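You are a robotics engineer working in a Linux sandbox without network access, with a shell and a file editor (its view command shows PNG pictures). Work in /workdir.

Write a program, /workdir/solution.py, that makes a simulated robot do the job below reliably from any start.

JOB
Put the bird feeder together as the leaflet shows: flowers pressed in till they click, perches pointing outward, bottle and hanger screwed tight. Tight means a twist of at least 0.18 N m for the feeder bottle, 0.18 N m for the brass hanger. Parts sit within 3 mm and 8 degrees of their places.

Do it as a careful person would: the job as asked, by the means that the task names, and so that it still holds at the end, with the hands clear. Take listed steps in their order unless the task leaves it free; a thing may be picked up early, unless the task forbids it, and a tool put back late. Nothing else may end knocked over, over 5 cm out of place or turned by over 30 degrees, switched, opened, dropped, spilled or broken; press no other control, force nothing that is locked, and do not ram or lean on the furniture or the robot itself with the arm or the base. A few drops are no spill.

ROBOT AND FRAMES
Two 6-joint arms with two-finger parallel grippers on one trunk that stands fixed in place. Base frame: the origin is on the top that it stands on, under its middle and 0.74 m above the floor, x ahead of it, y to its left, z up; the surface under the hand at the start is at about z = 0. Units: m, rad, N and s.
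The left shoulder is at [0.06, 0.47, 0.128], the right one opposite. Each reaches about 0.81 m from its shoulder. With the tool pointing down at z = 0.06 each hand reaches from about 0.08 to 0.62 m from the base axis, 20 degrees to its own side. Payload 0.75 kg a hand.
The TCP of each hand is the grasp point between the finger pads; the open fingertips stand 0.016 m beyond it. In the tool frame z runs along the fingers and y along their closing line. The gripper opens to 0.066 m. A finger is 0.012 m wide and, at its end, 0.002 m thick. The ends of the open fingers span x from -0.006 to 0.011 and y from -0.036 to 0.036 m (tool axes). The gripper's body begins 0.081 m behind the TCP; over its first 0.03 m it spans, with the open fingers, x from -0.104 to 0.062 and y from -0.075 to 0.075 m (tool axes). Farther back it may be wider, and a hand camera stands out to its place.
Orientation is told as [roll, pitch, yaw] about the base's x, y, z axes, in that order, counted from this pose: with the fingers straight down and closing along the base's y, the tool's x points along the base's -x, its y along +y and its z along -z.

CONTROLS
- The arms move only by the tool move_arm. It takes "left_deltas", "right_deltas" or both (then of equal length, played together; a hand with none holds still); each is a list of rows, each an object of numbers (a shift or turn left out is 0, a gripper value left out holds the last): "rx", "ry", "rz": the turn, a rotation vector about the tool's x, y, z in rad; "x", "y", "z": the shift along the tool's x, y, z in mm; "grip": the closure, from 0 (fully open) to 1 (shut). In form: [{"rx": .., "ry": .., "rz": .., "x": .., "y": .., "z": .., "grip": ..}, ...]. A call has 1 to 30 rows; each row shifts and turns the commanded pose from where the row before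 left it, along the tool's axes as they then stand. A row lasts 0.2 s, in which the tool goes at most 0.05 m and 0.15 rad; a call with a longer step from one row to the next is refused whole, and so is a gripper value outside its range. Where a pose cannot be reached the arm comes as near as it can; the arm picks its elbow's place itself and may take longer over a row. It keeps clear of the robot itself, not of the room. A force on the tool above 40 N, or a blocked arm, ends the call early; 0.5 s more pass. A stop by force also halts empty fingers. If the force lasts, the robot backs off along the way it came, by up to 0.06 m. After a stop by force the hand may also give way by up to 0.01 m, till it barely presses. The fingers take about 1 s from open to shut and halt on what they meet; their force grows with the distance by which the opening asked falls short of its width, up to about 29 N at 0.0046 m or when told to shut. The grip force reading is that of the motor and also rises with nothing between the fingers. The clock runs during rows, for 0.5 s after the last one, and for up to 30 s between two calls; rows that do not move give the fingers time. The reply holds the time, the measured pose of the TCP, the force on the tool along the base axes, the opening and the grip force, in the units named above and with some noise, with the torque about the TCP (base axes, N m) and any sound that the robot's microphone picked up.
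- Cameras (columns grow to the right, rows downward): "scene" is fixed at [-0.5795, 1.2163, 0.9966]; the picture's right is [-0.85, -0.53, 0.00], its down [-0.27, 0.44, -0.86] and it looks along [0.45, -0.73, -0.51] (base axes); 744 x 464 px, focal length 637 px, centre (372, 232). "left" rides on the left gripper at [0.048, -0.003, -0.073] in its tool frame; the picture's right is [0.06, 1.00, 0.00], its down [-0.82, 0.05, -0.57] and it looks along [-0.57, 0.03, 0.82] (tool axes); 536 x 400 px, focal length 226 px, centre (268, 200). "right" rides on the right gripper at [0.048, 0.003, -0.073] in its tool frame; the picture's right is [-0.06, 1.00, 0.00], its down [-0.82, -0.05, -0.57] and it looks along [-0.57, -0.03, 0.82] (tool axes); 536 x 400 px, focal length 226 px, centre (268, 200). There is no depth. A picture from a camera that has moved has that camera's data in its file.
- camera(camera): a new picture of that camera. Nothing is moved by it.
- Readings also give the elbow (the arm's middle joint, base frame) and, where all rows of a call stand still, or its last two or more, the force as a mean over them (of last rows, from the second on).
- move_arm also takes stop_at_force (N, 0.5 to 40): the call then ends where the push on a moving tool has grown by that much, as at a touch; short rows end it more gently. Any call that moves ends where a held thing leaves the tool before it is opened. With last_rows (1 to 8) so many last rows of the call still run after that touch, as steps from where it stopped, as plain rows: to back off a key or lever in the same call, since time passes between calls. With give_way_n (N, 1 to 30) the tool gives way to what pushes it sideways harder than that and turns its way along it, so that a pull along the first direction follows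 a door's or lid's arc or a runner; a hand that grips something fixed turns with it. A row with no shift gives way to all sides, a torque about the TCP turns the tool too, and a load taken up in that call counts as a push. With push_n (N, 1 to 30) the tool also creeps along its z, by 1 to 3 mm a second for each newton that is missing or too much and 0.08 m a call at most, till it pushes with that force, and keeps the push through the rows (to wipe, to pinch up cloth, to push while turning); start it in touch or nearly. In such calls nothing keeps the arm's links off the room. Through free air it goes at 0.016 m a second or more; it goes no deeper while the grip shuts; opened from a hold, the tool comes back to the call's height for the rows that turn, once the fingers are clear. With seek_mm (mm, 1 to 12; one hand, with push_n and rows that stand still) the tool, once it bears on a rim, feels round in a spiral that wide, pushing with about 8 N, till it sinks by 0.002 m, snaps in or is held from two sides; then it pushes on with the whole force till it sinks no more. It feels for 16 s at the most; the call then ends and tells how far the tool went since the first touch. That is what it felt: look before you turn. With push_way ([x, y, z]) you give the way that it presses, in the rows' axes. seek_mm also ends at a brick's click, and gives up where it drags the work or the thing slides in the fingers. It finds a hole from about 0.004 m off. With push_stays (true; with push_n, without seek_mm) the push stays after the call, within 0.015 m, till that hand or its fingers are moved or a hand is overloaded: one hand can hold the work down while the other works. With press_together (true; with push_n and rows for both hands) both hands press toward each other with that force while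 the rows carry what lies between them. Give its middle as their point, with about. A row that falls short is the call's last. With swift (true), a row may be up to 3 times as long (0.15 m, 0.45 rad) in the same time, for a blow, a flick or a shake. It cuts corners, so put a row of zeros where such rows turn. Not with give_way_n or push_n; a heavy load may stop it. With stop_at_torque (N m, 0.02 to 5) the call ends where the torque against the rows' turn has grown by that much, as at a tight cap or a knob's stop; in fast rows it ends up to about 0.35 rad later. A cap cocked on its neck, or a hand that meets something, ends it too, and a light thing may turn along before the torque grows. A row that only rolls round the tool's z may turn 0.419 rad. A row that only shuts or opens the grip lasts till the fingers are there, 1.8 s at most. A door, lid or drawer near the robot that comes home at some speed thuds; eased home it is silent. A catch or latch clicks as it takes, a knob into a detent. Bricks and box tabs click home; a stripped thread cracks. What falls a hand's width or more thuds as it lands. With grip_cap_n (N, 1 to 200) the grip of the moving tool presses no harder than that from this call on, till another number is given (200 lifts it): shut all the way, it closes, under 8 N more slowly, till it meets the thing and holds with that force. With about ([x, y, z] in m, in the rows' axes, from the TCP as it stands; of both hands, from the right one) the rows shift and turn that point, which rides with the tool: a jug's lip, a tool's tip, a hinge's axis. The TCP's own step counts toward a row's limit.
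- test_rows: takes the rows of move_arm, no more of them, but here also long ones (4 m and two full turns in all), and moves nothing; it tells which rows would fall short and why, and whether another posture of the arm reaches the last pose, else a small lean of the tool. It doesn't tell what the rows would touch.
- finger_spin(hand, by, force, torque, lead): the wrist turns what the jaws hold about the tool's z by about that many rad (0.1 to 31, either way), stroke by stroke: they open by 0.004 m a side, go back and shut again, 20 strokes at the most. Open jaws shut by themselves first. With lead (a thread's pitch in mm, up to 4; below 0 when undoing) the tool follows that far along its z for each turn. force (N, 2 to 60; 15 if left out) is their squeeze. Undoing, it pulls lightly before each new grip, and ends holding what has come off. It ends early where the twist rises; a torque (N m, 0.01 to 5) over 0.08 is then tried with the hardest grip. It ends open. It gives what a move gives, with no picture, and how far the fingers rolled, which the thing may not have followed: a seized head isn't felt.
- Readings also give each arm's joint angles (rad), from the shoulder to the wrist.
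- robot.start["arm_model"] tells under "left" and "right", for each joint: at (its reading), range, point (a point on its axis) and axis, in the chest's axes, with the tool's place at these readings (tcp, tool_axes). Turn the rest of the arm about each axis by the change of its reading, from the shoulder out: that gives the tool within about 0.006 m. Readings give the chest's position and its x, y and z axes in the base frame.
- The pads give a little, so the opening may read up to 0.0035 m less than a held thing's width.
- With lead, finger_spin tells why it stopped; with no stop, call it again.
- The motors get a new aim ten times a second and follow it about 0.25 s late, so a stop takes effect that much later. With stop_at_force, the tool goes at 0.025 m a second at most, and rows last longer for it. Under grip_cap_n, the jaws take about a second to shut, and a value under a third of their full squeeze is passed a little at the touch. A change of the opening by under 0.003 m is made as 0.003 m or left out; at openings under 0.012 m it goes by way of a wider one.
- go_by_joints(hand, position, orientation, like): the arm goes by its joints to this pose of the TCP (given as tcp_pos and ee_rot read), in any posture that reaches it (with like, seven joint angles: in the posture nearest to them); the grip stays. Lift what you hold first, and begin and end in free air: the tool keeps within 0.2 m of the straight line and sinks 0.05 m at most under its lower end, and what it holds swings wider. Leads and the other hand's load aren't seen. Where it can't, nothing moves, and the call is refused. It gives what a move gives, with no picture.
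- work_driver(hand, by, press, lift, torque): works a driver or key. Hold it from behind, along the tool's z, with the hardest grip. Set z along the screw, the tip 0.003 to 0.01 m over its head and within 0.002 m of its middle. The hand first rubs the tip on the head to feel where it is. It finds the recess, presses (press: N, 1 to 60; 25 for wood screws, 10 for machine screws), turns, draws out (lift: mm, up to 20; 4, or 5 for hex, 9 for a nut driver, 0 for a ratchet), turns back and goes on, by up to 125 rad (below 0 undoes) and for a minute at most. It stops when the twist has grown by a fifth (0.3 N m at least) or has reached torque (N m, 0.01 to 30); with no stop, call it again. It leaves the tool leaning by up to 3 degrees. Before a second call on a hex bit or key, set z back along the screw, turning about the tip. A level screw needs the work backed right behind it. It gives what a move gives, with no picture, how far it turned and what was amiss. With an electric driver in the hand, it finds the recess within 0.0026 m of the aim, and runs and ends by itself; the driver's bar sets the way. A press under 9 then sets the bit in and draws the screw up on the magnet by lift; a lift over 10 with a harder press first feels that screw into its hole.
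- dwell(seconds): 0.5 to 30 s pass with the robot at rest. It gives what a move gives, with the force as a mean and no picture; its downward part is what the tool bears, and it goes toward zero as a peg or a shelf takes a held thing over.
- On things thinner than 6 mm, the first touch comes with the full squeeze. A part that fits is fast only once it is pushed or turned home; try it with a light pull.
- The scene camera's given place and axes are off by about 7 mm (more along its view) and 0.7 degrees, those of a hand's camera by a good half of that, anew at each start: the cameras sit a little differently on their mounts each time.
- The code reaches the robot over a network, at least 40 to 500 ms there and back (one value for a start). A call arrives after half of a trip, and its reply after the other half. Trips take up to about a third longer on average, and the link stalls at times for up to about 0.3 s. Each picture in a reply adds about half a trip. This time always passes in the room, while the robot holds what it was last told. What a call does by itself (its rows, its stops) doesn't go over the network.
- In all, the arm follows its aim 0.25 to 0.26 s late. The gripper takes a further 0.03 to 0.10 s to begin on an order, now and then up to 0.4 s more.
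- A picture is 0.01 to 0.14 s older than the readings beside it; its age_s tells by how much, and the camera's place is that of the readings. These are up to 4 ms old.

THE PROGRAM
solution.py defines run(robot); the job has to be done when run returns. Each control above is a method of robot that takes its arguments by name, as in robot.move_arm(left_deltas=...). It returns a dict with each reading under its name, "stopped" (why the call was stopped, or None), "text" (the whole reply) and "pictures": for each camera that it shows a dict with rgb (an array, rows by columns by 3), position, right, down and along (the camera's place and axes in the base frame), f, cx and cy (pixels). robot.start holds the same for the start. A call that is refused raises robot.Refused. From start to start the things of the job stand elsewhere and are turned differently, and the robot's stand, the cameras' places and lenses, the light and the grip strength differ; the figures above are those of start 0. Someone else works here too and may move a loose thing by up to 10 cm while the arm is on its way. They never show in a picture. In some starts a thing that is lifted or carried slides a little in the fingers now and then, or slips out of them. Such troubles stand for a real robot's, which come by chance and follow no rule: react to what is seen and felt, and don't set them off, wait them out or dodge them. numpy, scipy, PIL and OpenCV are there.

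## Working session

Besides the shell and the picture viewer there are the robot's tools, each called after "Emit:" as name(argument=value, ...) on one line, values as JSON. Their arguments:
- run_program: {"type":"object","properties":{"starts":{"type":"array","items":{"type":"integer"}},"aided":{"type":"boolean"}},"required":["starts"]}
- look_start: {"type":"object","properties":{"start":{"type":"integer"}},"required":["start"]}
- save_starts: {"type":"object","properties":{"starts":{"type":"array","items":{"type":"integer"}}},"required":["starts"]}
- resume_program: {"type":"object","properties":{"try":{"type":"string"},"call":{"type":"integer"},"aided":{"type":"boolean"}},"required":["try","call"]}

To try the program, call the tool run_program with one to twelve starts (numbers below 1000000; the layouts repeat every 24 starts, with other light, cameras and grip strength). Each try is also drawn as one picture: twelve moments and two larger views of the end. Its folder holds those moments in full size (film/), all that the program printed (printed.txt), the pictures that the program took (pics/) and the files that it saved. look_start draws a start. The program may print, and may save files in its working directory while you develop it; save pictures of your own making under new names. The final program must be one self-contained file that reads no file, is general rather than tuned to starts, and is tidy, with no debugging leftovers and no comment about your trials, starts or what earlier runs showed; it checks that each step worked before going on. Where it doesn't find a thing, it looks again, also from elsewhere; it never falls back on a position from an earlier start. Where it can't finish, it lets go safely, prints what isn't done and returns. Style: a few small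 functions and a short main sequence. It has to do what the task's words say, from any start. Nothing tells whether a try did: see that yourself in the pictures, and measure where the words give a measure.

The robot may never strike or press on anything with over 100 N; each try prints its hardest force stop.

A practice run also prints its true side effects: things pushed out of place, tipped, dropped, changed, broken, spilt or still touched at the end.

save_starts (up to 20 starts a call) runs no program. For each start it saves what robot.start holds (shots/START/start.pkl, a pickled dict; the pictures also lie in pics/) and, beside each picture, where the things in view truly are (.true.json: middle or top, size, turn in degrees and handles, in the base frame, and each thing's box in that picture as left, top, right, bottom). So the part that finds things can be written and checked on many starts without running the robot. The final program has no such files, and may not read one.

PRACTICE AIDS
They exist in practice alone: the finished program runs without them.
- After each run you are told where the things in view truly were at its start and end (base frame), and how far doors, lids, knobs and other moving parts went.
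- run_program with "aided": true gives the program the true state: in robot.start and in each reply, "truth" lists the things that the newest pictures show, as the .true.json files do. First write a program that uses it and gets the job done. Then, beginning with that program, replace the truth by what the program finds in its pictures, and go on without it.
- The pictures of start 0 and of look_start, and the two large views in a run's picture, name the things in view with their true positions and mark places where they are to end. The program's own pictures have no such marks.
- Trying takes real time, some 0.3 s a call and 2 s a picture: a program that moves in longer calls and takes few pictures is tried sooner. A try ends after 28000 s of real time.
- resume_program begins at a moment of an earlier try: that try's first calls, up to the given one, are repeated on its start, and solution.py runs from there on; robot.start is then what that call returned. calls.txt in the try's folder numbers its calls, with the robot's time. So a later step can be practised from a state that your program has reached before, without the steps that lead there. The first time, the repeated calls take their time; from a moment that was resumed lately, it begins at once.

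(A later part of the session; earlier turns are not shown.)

```bash
cd /workdir && wc -l src/*.py && cat src/a_geom.py src/b_arm.py
```

```text
  102 src/a_geom.py
  216 src/b_arm.py
  201 src/c_vision.py
  127 src/d_parts.py
  286 src/e_world.py
  205 src/f_look.py
   98 src/g_plan.py
  101 src/h_handle.py
  207 src/i_fit.py
  139 src/j_job.py
 1682 total
"""Put the bird feeder together with two arms, guided by their hand cameras.

Poses are 4x4 matrices in the base frame; shapes are lists of convex point sets.
"""
import copy
import functools
import itertools

import cv2
import numpy as np
from scipy.optimize import least_squares
from scipy.spatial import ConvexHull
from scipy.spatial.transform import Rotation

MM = 0.001
DEG = np.pi / 180
X, Y, Z = np.eye(3)
inv = np.linalg.inv
norm = np.linalg.norm


class Trouble(Exception):
    """A step could not be done."""


class Setback(Trouble):
    """One try at a step failed; it may be tried again."""


class Blocked(Setback):
    """A part cannot be gripped or brought to its goal as things lie."""


# ---------------------------------------------------------------- geometry

def pose(shift=(0, 0, 0), turn=(0, 0, 0)):
    """Pose, or stack of poses, from shifts and rotation vectors."""
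    shift, turn = np.broadcast_arrays(np.asarray(shift, float), np.asarray(turn, float))
    T = np.zeros(shift.shape[:-1] + (4, 4))
    R = Rotation.from_rotvec(turn.reshape(-1, 3).copy()).as_matrix()
    T[..., :3, :3], T[..., :3, 3], T[..., 3, 3] = R.reshape(T[..., :3, :3].shape), shift, 1
    return T


def turned(axis, angle):
    return pose(turn=np.multiply.outer(angle, axis))


def raised(T, height):
    return pose(height * Z) @ T


def rotvec(T):
    return Rotation.from_matrix(T[..., :3, :3]).as_rotvec()


def apply(T, points):
    return points @ np.swapaxes(T[..., :3, :3], -1, -2) + (
        T[..., None, :3, 3] if np.ndim(points) > 1 else T[..., :3, 3])


def tilt(T):
    return np.arccos(np.clip(T[..., 2, 2], -1, 1))


def ramp(x, zero, one):
    return np.clip((x - zero) / (one - zero), 0, 1)


def around(n):
    return np.arange(n) * 2 * np.pi / n


def lathe(*profile, n=24):
    """Solid of revolution through (radius, height) pairs in mm."""
    a, grow = around(n), 1 + (np.pi / n) ** 2 / 3
    return MM * np.vstack([np.c_[grow * r * np.cos(a), grow * r * np.sin(a), np.full(n, z)]
                           for r, z in profile])


def ring(*profile, n=24):
    rims = lathe(*profile, n=n).reshape(-1, n, 3)
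    return [rims[:, [i - 1, i]].reshape(-1, 3) for i in range(n)]


def box(xs, ys, zs):
    """Box between limits in mm."""
    return MM * np.array([(x, y, z) for x in xs for y in ys for z in zs], float)


def skin(pieces, spacing):
    """Points spread over the surface of a shape."""
    points = []
    for piece in pieces:
        for corners in piece[ConvexHull(piece).simplices]:
            n = int(norm(corners - np.roll(corners, 1, 0), axis=1).max() / spacing * 2) + 1
            mix = [(i, j, n - i - j) for i in range(n + 1) for j in range(n + 1 - i)]
            points.append(np.array(mix) / n @ corners)
    points = np.vstack(pieces + points)
    return points[np.unique(np.round(points / spacing), axis=0, return_index=True)[1]]


# ---------------------------------------------------------------- arms

DOWN = turned(Y, np.pi)                 # the tool's axes at roll = pitch = yaw = 0
UPPER_ARM = np.array([0.05955, 0, 0.3])
FOREARM, HAND = 0.3, 0.1998
LOWEST = np.array([-2.9, -1.7, 0.1, -2.6, 0.25, -2.9])
HIGHEST = np.array([2.9, 1.15, 2.9, 2.6, 2.1, 2.9])
STRETCH = 0.598                         # farthest the wrist is sent from the shoulder
SLIP = np.array([2, 3, 4, 5, 5, 5]) * 0.001     # the least that each joint moves by
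WIDEST = 0.066


def finger(side, opening):
    """One finger in the tool's axes: its blade and its root."""
    blade = MM * np.array([(-2, 0, 16.4), (9, 0, 16.4), (-2, 2, 16.4), (9, 2, 16.4),
                           (19, 5, -38), (19, 26, -38), (-21, 5, -38), (-21, 26, -38)])
    root = box((-26, 26), (6, 34), (-60, -38))
    return [(piece + Y * opening / 2) * (1, side, 1) for piece in (blade, root)]


def chain(q):
    """Poses of the elbow, the wrist and the TCP from the shoulder, for joint angles q."""
    q = np.moveaxis(q, -1, 0)
    elbow = (turned(Z, q[0]) @ turned(Y, q[1]) @ pose(UPPER_ARM) @ turned(Y, q[2] - np.pi / 2))
    wrist = elbow @ pose(FOREARM * X) @ turned(X, q[3]) @ turned(Y, q[4])
    return elbow, wrist, wrist @ turned(X, q[5]) @ pose(HAND * X, np.pi / 2 * Y)


def lag(q, way):
    """How far the soft joints rest from their aim after moving the given way."""
    elbow, wrist, tool = chain(q)
    lever = [(T[..., :2, 3] * np.stack([np.cos(q[..., 0]), np.sin(q[..., 0])], -1)).sum(-1)
             for T in (elbow, wrist, tool)]
    load = 7.0 * lever[0] + 6.4 * lever[1] + 3.2 * lever[2]
    sag, band = np.zeros(q.shape), np.zeros(q.shape) + (3, 7.5, 7, 3.5, 4, 3.5)
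    sag[..., 1], sag[..., 2] = 3.9 + 2.95 * load, 8
    band[..., 1] += 1.95 * np.abs(load)
    return 0.001 * (sag - way * band)


class Arm:
    """One arm. Its readings are off by constant joint offsets, which calibrate() finds."""

    def __init__(self, robot, name):
        self.robot, self.name = robot, name
        side = 1 if name == "right" else -1
        self.signs = np.array([side, 1, 1, side, 1, side])
        self.base = pose((0.06, -0.47 * side, 0.128))
        self.home = pose((0.3, -0.47 * side, 0.3)) @ DOWN
        self.offset = np.zeros(6)
        self.trim = np.zeros(6)         # learnt part of each joint's lag
        self.held, self.bracing, self.heard = None, False, ""
        self.other = None
        self.balance = np.float32(1)    # colour balance of its camera
        self.read(robot.start)
        self.aim, self.aim_known = self.reading, False
        self.given_mount = inv(self.tool) @ camera_pose(robot.start["pictures"][name])
        self.mount = self.given_mount

    def forward(self, q):
        return self.base @ chain(q)[2]

    def inverse(self, T):
        """Joint angles for tool poses, and how far within the arm's limits they lie."""
        wrist = T[..., :3, 3] - HAND * T[..., :3, 2] - self.base[:3, 3]
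        span, upper = norm(wrist, axis=-1), norm(UPPER_ARM)
        kink = np.arctan2(UPPER_ARM[0], UPPER_ARM[2])
        d = np.clip(span, 0.05, STRETCH + 0.006)
        q0 = np.arctan2(wrist[..., 1], wrist[..., 0])
        q1 = (np.arccos(wrist[..., 2] / span) - kink
              - np.arccos((upper ** 2 + d ** 2 - FOREARM ** 2) / (2 * upper * d)))
        q2 = kink + np.arccos((d ** 2 - upper ** 2 - FOREARM ** 2) / (2 * upper * FOREARM))
        M = turned(Y, np.pi / 2 - q1 - q2) @ turned(Z, -q0) @ T @ turned(Y, -np.pi / 2)
        q = np.stack([q0, q1, q2, np.arctan2(M[..., 1, 0], -M[..., 2, 0]),
                      np.arccos(np.clip(M[..., 0, 0], -1, 1)),
                      np.arctan2(M[..., 0, 1], M[..., 0, 2])], -1)
        room = np.minimum(q - self.offset - LOWEST, HIGHEST + self.offset - q).min(-1)
        return q, np.minimum(room, 10 * np.minimum(STRETCH - span, span - 0.17))

    def joints_read(self, T):
        return self.inverse(T)[0]

    def read(self, reply):
        turn = Rotation.from_euler("xyz", reply[self.name + "_ee_rot"]).as_rotvec()
        self.reading = self.joints_read(pose(reply[self.name + "_tcp_pos"], turn) @ DOWN)
        self.opening = reply[self.name + "_opening"]
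        self.reply = reply

    @property
    def q(self):
        return self.reading + self.offset

    @property
    def tool(self):
        return self.forward(self.q)

    def rows(self, rows, **options):
        """Play rows; False if they ended early, after which neither arm's aim is known."""
        reply = self.robot.move_arm(**{self.name + "_deltas": rows}, **options)
        self.heard += reply.get("heard") or ""
        ended = reply["stopped"] or "out of reach" in reply["text"]
        for arm in (self, self.other):
            arm.read(reply)
            if ended:
                arm.aim, arm.aim_known = arm.reading, False
        if self.held and self.opening < self.held.width - 5 * MM:
            part = self.held.part
            part.T, part.support = part.kind.grounded(self.tool @ self.held.T), 0
            self.held = None
            raise Setback(f"the {part.kind.name} slipped out of the fingers")
        return not ended

    def push(self, force, way=-Z, rows=5, **options):
        """Press with a force, which leaves the aim somewhere beyond the hand."""
        way = self.tool[:3, :3].T @ way / norm(way)
        self.aim_known = False
        self.rows([{}] * rows, push_n=force, push_way=way.tolist(), **options)
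        self.aim = self.reading

    @property
    def twist(self):
        """The torque against a forward roll of the tool."""
        return -self.forward(self.reading)[:3, 2] @ self.reply[self.name + "_torque"]

    def roll(self, angle, step=0.41, **options):
        """Turn the last joint to an angle; False if it was stopped."""
        n = int(abs(angle - self.aim[5]) / step) + 1
        rows = [{"rz": float(angle - self.aim[5]) / n}] * n
        self.aim = np.r_[self.aim[:5], angle]
        return self.rows(rows, **options)

    def grip(self, opening, force=200):
        if abs(opening - self.opening) > 1.5 * MM:
            closure = float(np.clip(1 - opening / WIDEST, 0, 1))
            self.rows([{"grip": closure}, {}], grip_cap_n=force)

    def play(self, aims, **options):
        """Command a series of joint readings; False if the move was stopped."""
        rows = []
        for aim in np.clip(aims, LOWEST - 0.03, HIGHEST + 0.03):
            for n in itertools.count(2):
                poses = self.forward(np.linspace(self.aim, aim, n))
                steps = inv(poses[:-1]) @ poses[1:]
                shifts, turns = steps[:, :3, 3] / MM, rotvec(steps)
                if norm(shifts, axis=1).max() < 48 and norm(turns, axis=1).max() < 0.145:
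                    break
            rows += [dict(zip(("x", "y", "z", "rx", "ry", "rz"), values))
                     for values in np.c_[shifts, turns].tolist()]
            self.aim = aim
        rows.append({})
        return all(self.rows(rows[i:i + 30], **options) for i in range(0, len(rows), 30))

    def follow(self, path, boost=0.0, rest=True, **options):
        """Move through true joint angles, leading each joint by its lag, and let it rest."""
        way = np.clip(np.diff(path, axis=0, prepend=[self.q]) / 0.0004, -1, 1)
        if rest:
            path, way = np.vstack([path, path[-1], path[-1]]), np.vstack([way, way[-1], 0 * way[-1]])
        return self.play(path - self.offset - lag(path, way) - self.trim + way * boost, **options)

    def glide(self, goal, step=0.012, **options):
        """Move the tool straight to a pose, by steps of the given length."""
        start = self.tool
        move = inv(start) @ goal
        n = int(max(norm(move[:3, 3]), 0.2 * norm(rotvec(move))) / step) + 1
        t = np.arange(1, n + 1)[:, None] / n
        return self.follow(self.inverse(start @ pose(t * move[:3, 3], t * rotvec(move)))[0], **options)

    def miss(self, goal):
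        move = inv(self.tool) @ goal
        return max(norm(move[:3, 3]), 0.04 * norm(rotvec(move)))

    def jacobian(self):
        """Shift and turn of the tool, in the base's axes, for a small move of each joint."""
        tool, moved = self.tool, self.forward(self.q + 1e-4 * np.eye(6))
        return np.c_[(moved - tool)[:, :3, 3], rotvec(moved @ inv(tool))].T / 1e-4

    def settle(self, goal, aside=1.2 * MM, above=1.5 * MM, tries=8):
        """Nudge the tool onto a pose. The joints slip in jumps, so as few as possible move."""
        scale = 1 / np.array([aside, aside, above, 0.02, 0.02, 0.02])
        boost = np.zeros(6)
        for _ in range(tries):
            q, tool = self.q, self.tool
            error = scale * np.r_[(goal - tool)[:3, 3], rotvec(goal @ inv(tool))]
            if max(norm(error[:2]), *np.abs(error[2:])) < 1:
                return True
            J, choices = scale[:, None] * self.jacobian(), []
            for used in list(itertools.product((0, 1), repeat=6))[1:]:
                step = np.linalg.lstsq(J * used, error, rcond=None)[0] * used
                step = np.sign(step) * np.maximum(np.abs(step), SLIP)
                choices.append((norm(error - J @ step) ** 2 + norm(J * used * SLIP * 0.7) ** 2, step))
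            step = min(choices, key=lambda choice: choice[0])[1]
            self.follow(q + step[None], boost)
            stuck = np.abs(self.q - q) < 0.3 * np.abs(step)
            boost = np.where(stuck, boost + 0.002, 0)
            self.trim += 0.25 * np.clip(self.q - q - step, -0.01, 0.01) * ~stuck
        return False

    def jump(self, q):
        """Go by the joints, which also makes the commanded pose known."""
        aim = q - self.offset - lag(q, np.clip((q - self.q) / 0.01, -1, 1))
        T = self.forward(aim)
        angles = Rotation.from_matrix((T @ DOWN)[:3, :3]).as_euler("xyz")
        try:
            self.read(self.robot.go_by_joints(
                hand=self.name, position=T[:3, 3].tolist(), orientation=angles.tolist(),
                like=np.insert(aim * self.signs, 2, 0).tolist()))
        except self.robot.Refused:
            self.follow(q[None])
            return
        self.aim_known = not self.reply["stopped"]
        self.aim = aim if self.aim_known else self.reading

    def picture(self):
        return Picture(self, self.robot.camera(camera=self.name)["pictures"][self.name])
```

```bash
cd /workdir && cat src/c_vision.py src/d_parts.py
```

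```text
# ---------------------------------------------------------------- pictures

# Each colour is judged from log(red / green), log(blue / green) and brightness,
# after the picture is balanced so that the table top has a fixed colour.
TABLE = np.array([130, 162, 126], np.float32)
COLOURS = {
    "table": lambda r, b, v: ramp(abs(r + 0.21), 0.14, 0.08) * ramp(abs(b + 0.24), 0.14, 0.08),
    "red": lambda r, b, v: ramp(r, 0.2, 0.5) * ramp(b, -0.5, -0.3),
    "yellow": lambda r, b, v: (ramp(b + np.maximum(r, 0), -0.42, -0.7) * ramp(r, 0.7, 0.5)
                               * ramp(r, -0.3, -0.15)),
    "maroon": lambda r, b, v: ramp(r, 0.25, 0.5) * ramp(b, -0.9, -0.4),
    "brass": lambda r, b, v: ramp(b, -0.4, -0.7) * ramp(r, -0.2, 0),
    "black": lambda r, b, v: (ramp(v, 0.75, 0.5) * ramp(r - 0.35 * v, -0.36, -0.24)
                              * ramp(r, 0.45, 0.25) * ramp(b, -0.4, -0.2)),
    "white": lambda r, b, v: ramp(v, 0.3, 0.5) * ramp(r + b, -0.35, -0.15) * ramp(r, 0.3, 0.15),
    "green": lambda r, b, v: ramp(r, -0.28, -0.45),
    "wood": lambda r, b, v: (ramp(r, -0.08, 0.1) * ramp(r, 0.6, 0.45) * ramp(b, -0.95, -0.7)
                             * ramp(b, -0.1, -0.2)),
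    "dark": lambda r, b, v: ramp(v, 0.75, 0.25),
    "brightness": lambda r, b, v: v,
    "bottle": lambda r, b, v: np.maximum(ramp(b, -0.2, -0.09) * ramp(v, 0.45, 0.65),
                                         ramp(r, -0.15, -0.03) * ramp(b, -0.4, -0.25)),
}


def camera_pose(data):
    axes = Rotation.from_matrix(np.c_[data["right"], data["down"], data["along"]])
    return pose(data["position"], axes.as_rotvec())


def sample(image, pixels):
    pixels = pixels.astype(np.float32)
    return cv2.remap(image, pixels[..., 0], pixels[..., 1], cv2.INTER_LINEAR,
                     borderMode=cv2.BORDER_REPLICATE)


class Tones:
    def __init__(self, rgb, balance):
        self.rgb, self.balance = rgb, balance


@functools.lru_cache(16)
def colour_map(tones, name):
    r, g, b = cv2.split(cv2.GaussianBlur(np.float32(tones.rgb), (0, 0), 0.7) * tones.balance + 6)
    return COLOURS[name](np.log(r / g), np.log(b / g), np.maximum(np.maximum(r, g), b) / 168)


class Picture:
    """A hand camera's picture, with a mask of what must not be looked at."""

    def __init__(self, arm, data):
        self.arm, self.f = arm, data["f"]
        self.middle = np.array([data["cx"], data["cy"]]) - 0.5
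        self.reading = arm.joints_read(camera_pose(data) @ inv(arm.given_mount))
        self.opening = arm.opening
        self.rgb = np.ascontiguousarray(data["rgb"], np.uint8)
        self.size = self.rgb.shape[:2]
        some = self.rgb[::4, ::4].reshape(-1, 3)
        r, g, b = some.T
        top = some[(g > 1.08 * r) & (g > 1.03 * b) & (r > 0.6 * g) & (g > 60)]
        if len(top) > 300:
            arm.balance = np.float32(TABLE / np.median(top, axis=0))
        self.colour = functools.partial(colour_map, Tones(self.rgb, arm.balance))
        self.place()

    def place(self):
        """Work out the camera's pose with the arm's present calibration."""
        self.tool = self.arm.forward(self.reading + self.arm.offset)
        self.eye = self.tool @ self.arm.mount
        self.view = inv(self.eye)
        self.hidden = np.ones(self.size, np.uint8)
        self.hidden[2:-2, 2:-2] = 0
        fingers = finger(1, self.opening) + finger(-1, self.opening)
        self.hidden = self.without([(fingers, self.tool)]).hidden

    def project(self, points, T=np.eye(4)):
        p = apply(self.view @ T, points)
        return p[..., :2] / np.maximum(p[..., 2:], 0.001) * self.f + self.middle, p[..., 2]

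    def on_level(self, pixel, height):
        ray = self.eye[:3, :3] @ np.r_[(pixel - self.middle) / self.f, 1]
        return self.eye[:3, 3] + ray * (height - self.eye[2, 3]) / min(ray[2], -0.01)

    def silhouette(self, pieces, T):
        mask = np.zeros(self.size, np.uint8)
        for piece in pieces:
            pixels, depth = self.project(piece, T)
            if depth.min() > 0.005:
                hull = cv2.convexHull((16 * pixels).astype(np.int32))
                cv2.fillConvexPoly(mask, hull, 1, shift=4)
        return mask

    def without(self, bodies):
        """The same picture with some (pieces, pose) bodies masked out."""
        other = copy.copy(self)
        for pieces, T in bodies:
            other.hidden = other.hidden | cv2.dilate(self.silhouette(pieces, T), np.ones((5, 5)))
        return other

    def rim(self, corners, T):
        """Points along a convex figure's outline, and their outward normals in the picture."""
        pixels, depth = self.project(corners, T)
        if depth.min() < 0.01:
            return np.zeros((0, 3)), np.zeros((0, 2))
        i = cv2.convexHull(pixels.astype(np.float32), returnPoints=False).ravel()
        j = np.roll(i, -1)
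        sides = pixels[j] - pixels[i]
        lengths = norm(sides, axis=1) + 1e-9
        ends = np.cumsum(lengths)
        n = int(np.clip(ends[-1] / 2.5, 4, 400))
        along = (np.arange(n) + 0.5) * ends[-1] / n
        k = np.searchsorted(ends, along)
        i, j, t = i[k], j[k], 1 - (ends[k] - along) / lengths[k]
        t = t * depth[i] / (t * depth[i] + (1 - t) * depth[j])
        return (corners[i] + t[:, None] * (corners[j] - corners[i]),
                sides[k, ::-1] * (1, -1) / lengths[k, None])

    def shows(self, pixels):
        return sample(self.hidden, pixels[:, None])[:, 0] == 0

    def expected_edges(self, kind, T):
        """The outline and the marks of a part, as (colour, points, normals)."""
        points, normals = map(np.vstack, zip(*[self.rim(piece, T) for piece in kind.pieces]))
        if len(points):
            beside = self.project(points, T)[0] + 2 * normals
            free = sample(self.silhouette(kind.pieces, T), beside[:, None])[:, 0] == 0
            yield kind.colour, points[free], normals[free]
        eye = apply(inv(T), self.eye[:3, 3])
        for colour, corners in kind.marks:
            sight = eye - corners.mean(0)
            if sight[2] > 0.35 * norm(sight):
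                yield (colour, *self.rim(corners, T))

    def find_edges(self, colour, pixels, normals, reach):
        """Where a colour ends along each normal, and how clearly."""
        steps = np.arange(-reach - 2, reach + 2.1)
        c = sample(self.colour(colour), pixels[:, None] + steps[:, None] * normals[:, None])
        fall = (c[:, :-4] + c[:, 1:-3] - c[:, 3:-1] - c[:, 4:]) / 2
        best = np.argmax(fall * (1 - 0.4 * (steps[2:-2] / reach) ** 2), axis=1)
        edges = pixels + steps[best + 2, None] * normals
        for _ in range(2):
            across = np.arange(-2.25, 2.3, 0.5)[:, None] * normals[:, None]
            c = sample(self.rgb, edges[:, None] + across).astype(float)
            inner, outer = c[:, :2].mean(1, keepdims=True), c[:, -2:].mean(1, keepdims=True)
            share = ((c - outer) * (inner - outer)).sum(2) / (((inner - outer) ** 2).sum(2) + 1)
            edges = edges + (np.clip(share, 0, 1).sum(1, keepdims=True) / 2 - 2.5) * normals
        clear = ramp(fall[np.arange(len(best)), best], 0.15, 0.5)
        return edges, clear * self.shows(edges + 2 * normals)

    def match(self, kind, T, reach):
        """Points on a part's edges, their normals, where they show and how clearly."""
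        found = [(np.zeros((0, 3)), np.zeros((0, 2)), np.zeros((0, 2)), np.zeros(0))]
        for colour, points, normals in self.expected_edges(kind, T):
            pixels = self.project(points, T)[0]
            seen = self.shows(pixels + 2 * normals) if len(points) else np.zeros(0, bool)
            if seen.any():
                found.append((apply(T, points[seen]), normals[seen],
                              *self.find_edges(colour, pixels[seen], normals[seen], reach)))
        return found


class Fit:
    """A part's pose fitted to the edges in a picture.

    The pose may leave its first guess by about `spread` (shifts, then turns) in `frame`.
    `riders` are (kind, pose on the part) of other parts on top of it, lowest first; they hide
    some of its edges, and those that sit on it without play add their own.
    """

    def __init__(self, picture, kind, guess, spread, reach=8, frame=None, riders=()):
        frame = pose(apply(guess, kind.centre)) if frame is None else frame
        local, spread, change = inv(frame) @ guess, np.array(spread), np.zeros(6)
        self.picture, self.T = picture, guess
        layers = []
        for rider, seat in riders[::-1]:
            layers += [(picture, rider, seat)] if rider.firm else []
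            picture = picture.without([(rider.pieces, guess @ seat)])
        layers.append((picture, kind, np.eye(4)))
        for reach in [r for r in (24, 18, 12, 8, 5, 3, 3, 3) if r <= reach]:
            found = [edges for layer, each, seat in layers
                     for edges in layer.match(each, self.T @ seat, reach)]
            points, normals, edges, clear = map(np.concatenate, zip(*found))
            points = apply(inv(self.T), points)
            for _ in range(3):
                pixels, depth = picture.project(points, self.T)
                error = ((edges - pixels) * normals).sum(1)
                slope = np.c_[picture.f * normals, -((pixels - picture.middle) * normals).sum(1)]
                slope = slope / depth[:, None] @ (picture.view @ frame)[:3, :3]
                lever = apply(inv(frame) @ self.T, points) - change[:3]
                J = np.c_[slope, np.cross(lever, slope)]
                tolerance = np.maximum(max(reach / 2.5, 1.2), 0.5 * MM * picture.f / depth)
                weight = clear / (1 + (error / tolerance) ** 2) ** 2
                self.information = J.T @ (J * weight[:, None])
                stiff = reach / spread ** 2
                change += np.linalg.solve(self.information + np.diag(stiff),
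                                          J.T @ (weight * error) - stiff * change)
                self.T = frame @ pose(change[:3], change[3:]) @ local
        self.support = weight.sum()
        self.quality = self.support / (len(weight) + 5)


# ---------------------------------------------------------------- the parts

UPRIGHT, ON_SIDE = np.eye(4), turned(Y, 90 * DEG)
PAD = np.array([3, 0, 12]) * MM         # where the fingers bear on a part, in the tool's axes
ROUND = 99                              # how often a round part repeats in a full turn
GAP = 6 * MM                            # room beside each finger before it closes


class Grasp:
    """A pose of the tool in a part's axes, with how unwelcome it is and if it serves to fit it."""

    def __init__(self, T, width, cost, fits):
        self.T, self.width, self.cost, self.fits = T, width, cost, fits
        self.opening = min(width + 2 * GAP, WIDEST)


def grasps(height, width, leans, spins=(0,), cost=0, fits=True, shift=(0, 0, 0)):
    """Grasps across a part's axis: from the top, or leaning about the closing line (mm, degrees)."""
    return [Grasp(pose(height * MM * Z, spin * Z) @ turned(Y, lean * DEG) @ DOWN
                  @ pose(np.array(shift) * MM - PAD), width * MM, cost, fits)
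            for spin in spins for lean in leans]


class Kind:
    """A kind of part: its looks, the ways it lies or may be put down, and its grasps."""

    def __init__(self, name, count, colour, pieces, grasps, marks=(), rests=(UPRIGHT,),
                 stands=(UPRIGHT,), repeats=ROUND, brightness=(0, 9), squeeze=200, firm=False):
        self.name, self.count, self.colour, self.brightness = name, count, colour, brightness
        self.pieces, self.marks, self.repeats, self.firm = pieces, marks, repeats, firm
        self.rests, self.stands, self.grasps, self.squeeze = rests, stands, grasps, squeeze
        self.spins = turned(Z, around(24 if repeats == ROUND else 1))
        self.corners = np.vstack(pieces)
        self.centre = (self.corners.min(0) + self.corners.max(0)) / 2
        self.radius = norm(self.corners - self.centre, axis=1).max()
        self.skin = skin(pieces, self.radius / 5)

    def headings(self, rest, n):
        """The part lying like this, at those of n turns about the vertical that differ."""
        different = n // self.repeats if abs(rest[2, 2]) > 0.99 else n
        return turned(Z, around(n)[:max(different, 1)]) @ rest

    def grounded(self, T, place=None):
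        """The pose let down onto the table, with the part's centre over a place if given."""
        shift = np.zeros(T.shape[:-2] + (3,))
        shift[..., 2] = -apply(T, self.corners)[..., 2].min(-1)
        if place is not None:
            shift[..., :2] = place[:2] - apply(T, self.centre)[..., :2]
        return pose(shift) @ T


def resting(up):
    """The turn that brings a direction of a part to the top."""
    axis = np.cross(up, Z)
    return turned(axis / norm(axis), np.arccos(up[2] / norm(up)))


def copies(poses, *pieces):
    return [apply(T, piece) for T in poses for piece in pieces]


PORTS = turned(Z, around(4)) @ pose(50 * MM * X)
SOCKETS = turned(Z, around(4)) @ pose(80 * MM * X)
FLIPS, CROSSWISE = around(2), around(2) + 90 * DEG
ON_AXIS, SHALLOW = (3, 0, 0), (0, 0, -3)

DISH = Kind(
    "dish", 1, "red",
    [lathe((65, 0), (70, 11.5), (70, 20.3), (65.8, 25), n=72), lathe((15, 25), (15, 42), (13, 44))]
    + copies(PORTS, lathe((9, 25), (9, 35.5)))
    + copies(SOCKETS, box((-20, 9), (-9, 9), (5.7, 24.6))),
    grasps(37, 31, range(-45, 46, 15), around(4))
    + grasps(37, 31, (-15, 0, 15), around(4) + 45 * DEG),
    [("dark", mark) for mark in [lathe((10.55, 44))] + copies(PORTS, lathe((4.22, 34.1)))
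     + copies(SOCKETS, box((-4.25, 4.25), (-4.25, 4.25), (23,)))], repeats=4)
FLOWER = Kind(
    "flower", 4, "yellow",
    [lathe((13.95, 16.6), (13.95, 25)), lathe((8.45, 9.3), (8.45, 16.6)),
     lathe((2.7, 0), (3.9, 1.2), (3.9, 9.3), n=12)],
    grasps(21, 27, range(-45, 46, 15)) + grasps(21, 27, (-30, 0, 30), cost=2, shift=SHALLOW)
    + grasps(21, 27, (-90, -65, 65, 90), cost=1, fits=False)
    + grasps(16, 27, (-135, -130, 130, 135), cost=1, fits=False),
    [("maroon", lathe((3.45, 25)))],
    [UPRIGHT, turned(Y, 57 * DEG), ON_SIDE, turned(Y, 180 * DEG)],
    [UPRIGHT, turned(Y, 85 * DEG)], brightness=(0.93, 9), firm=True)
PERCH = Kind(
    "perch", 4, "black",
    [box((-7.7, 7.7), (-7.7, 7.7), (13, 28.7)), box((-4, 4), (-4, 4), (0.5, 13)),
     box((7, 34), (-2.35, 2.35), (16.3, 20.5)),
     apply(pose((0.0342, 0, 0.0182), 90 * DEG * X), lathe((2.8, -22), (2.8, 22), n=12))],
    grasps(21, 15.6, range(-135, 136, 15), FLIPS) + grasps(24.5, 15.6, (-30, 0, 30), FLIPS, 2)
    + grasps(27, 15.6, (-55, -45, 45, 55), CROSSWISE, 2),
    rests=[turned(Y, 26 * DEG), UPRIGHT, resting(X), resting((0.33, 0.94, 0)),
           resting((0.33, -0.94, 0)), turned(Y, 166 * DEG)],
    stands=[turned(Y, 26 * DEG), resting(X)], repeats=1)
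SEAL = Kind(
    "seal", 1, "white", ring((24, 0), (24, 8.5), (17.5, 8.5), (16.5, 7.5), (16.5, 0)),
    grasps(5.5, 48, (-15, 0, 15)) + grasps(7, 48, (-30, 30), cost=1), squeeze=6)
BOTTLE = Kind(
    "bottle", 1, "bottle",
    [lathe((22.7, 0), (22.7, 16)), lathe((19, 16), (19, 21)),
     lathe((19, 21), (28, 34.5), (29, 38.5), (29, 106), (27.4, 114), (18.7, 122)),
     lathe((17.8, 122), (17.8, 126.3)), lathe((3.5, 126), (3.5, 157), n=12)],
    grasps(99, 58, [0], shift=ON_AXIS) + grasps(90, 58, (-60, -50, -40, 40, 50, 60), fits=False)
    + grasps(72, 58, (-115, -90, 90, 115), fits=False),
    [("red", lathe((17.8, 122), (17.8, 126.3)))], [ON_SIDE, UPRIGHT], [UPRIGHT, ON_SIDE], firm=True)
MOAT = Kind(
    "moat", 1, "green", [lathe((27, 0), (27, 18.1), n=40), lathe((8.5, 10), (8.5, 21.2))],
    grasps(11, 54, range(-30, 31, 15)),
    [("dark", lathe((4.4, 21.2))), ("dark", lathe((23.8, 18.1), n=40))], squeeze=15)
HANGER = Kind(
    "hanger", 1, "brass",
    [lathe((13, 0), (13, 14.7), (10.4, 17.3))]
    + copies([pose(31.75 * MM * Z, 90 * DEG * X)],
             *ring(*zip(12.25 + 2.2 * np.cos(around(6)), 2.2 * np.sin(around(6))), n=12)),
    grasps(8, 26, [0], FLIPS, shift=ON_AXIS)
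    + grasps(9, 26, (-75, -65, -55, 55, 65, 75), CROSSWISE, fits=False)
    + grasps(8, 26, (-135, -108, -90, 90, 108, 135), CROSSWISE, fits=False),
    rests=[turned(X, 108 * DEG), UPRIGHT], stands=turned(X, np.radians([0, 15, 28, 108, -108])),
    repeats=2, brightness=(0, 1.1))
BRACE = Kind(       # a spot on the dish where the fingertips hold it down, astride a flower
    "spot", 1, "red", [box((-1, 1), (-1, 1), (0, 1))],
    [Grasp(turned(Z, spin * DEG) @ turned(Y, 45 * DEG) @ DOWN @ pose((0.002, 0, -0.0164)),
           40 * MM, (spin / 10) ** 2, True) for spin in (-8, 0, 8)], repeats=1)
LOOSE = [BOTTLE, MOAT, SEAL, FLOWER, HANGER, PERCH]
```

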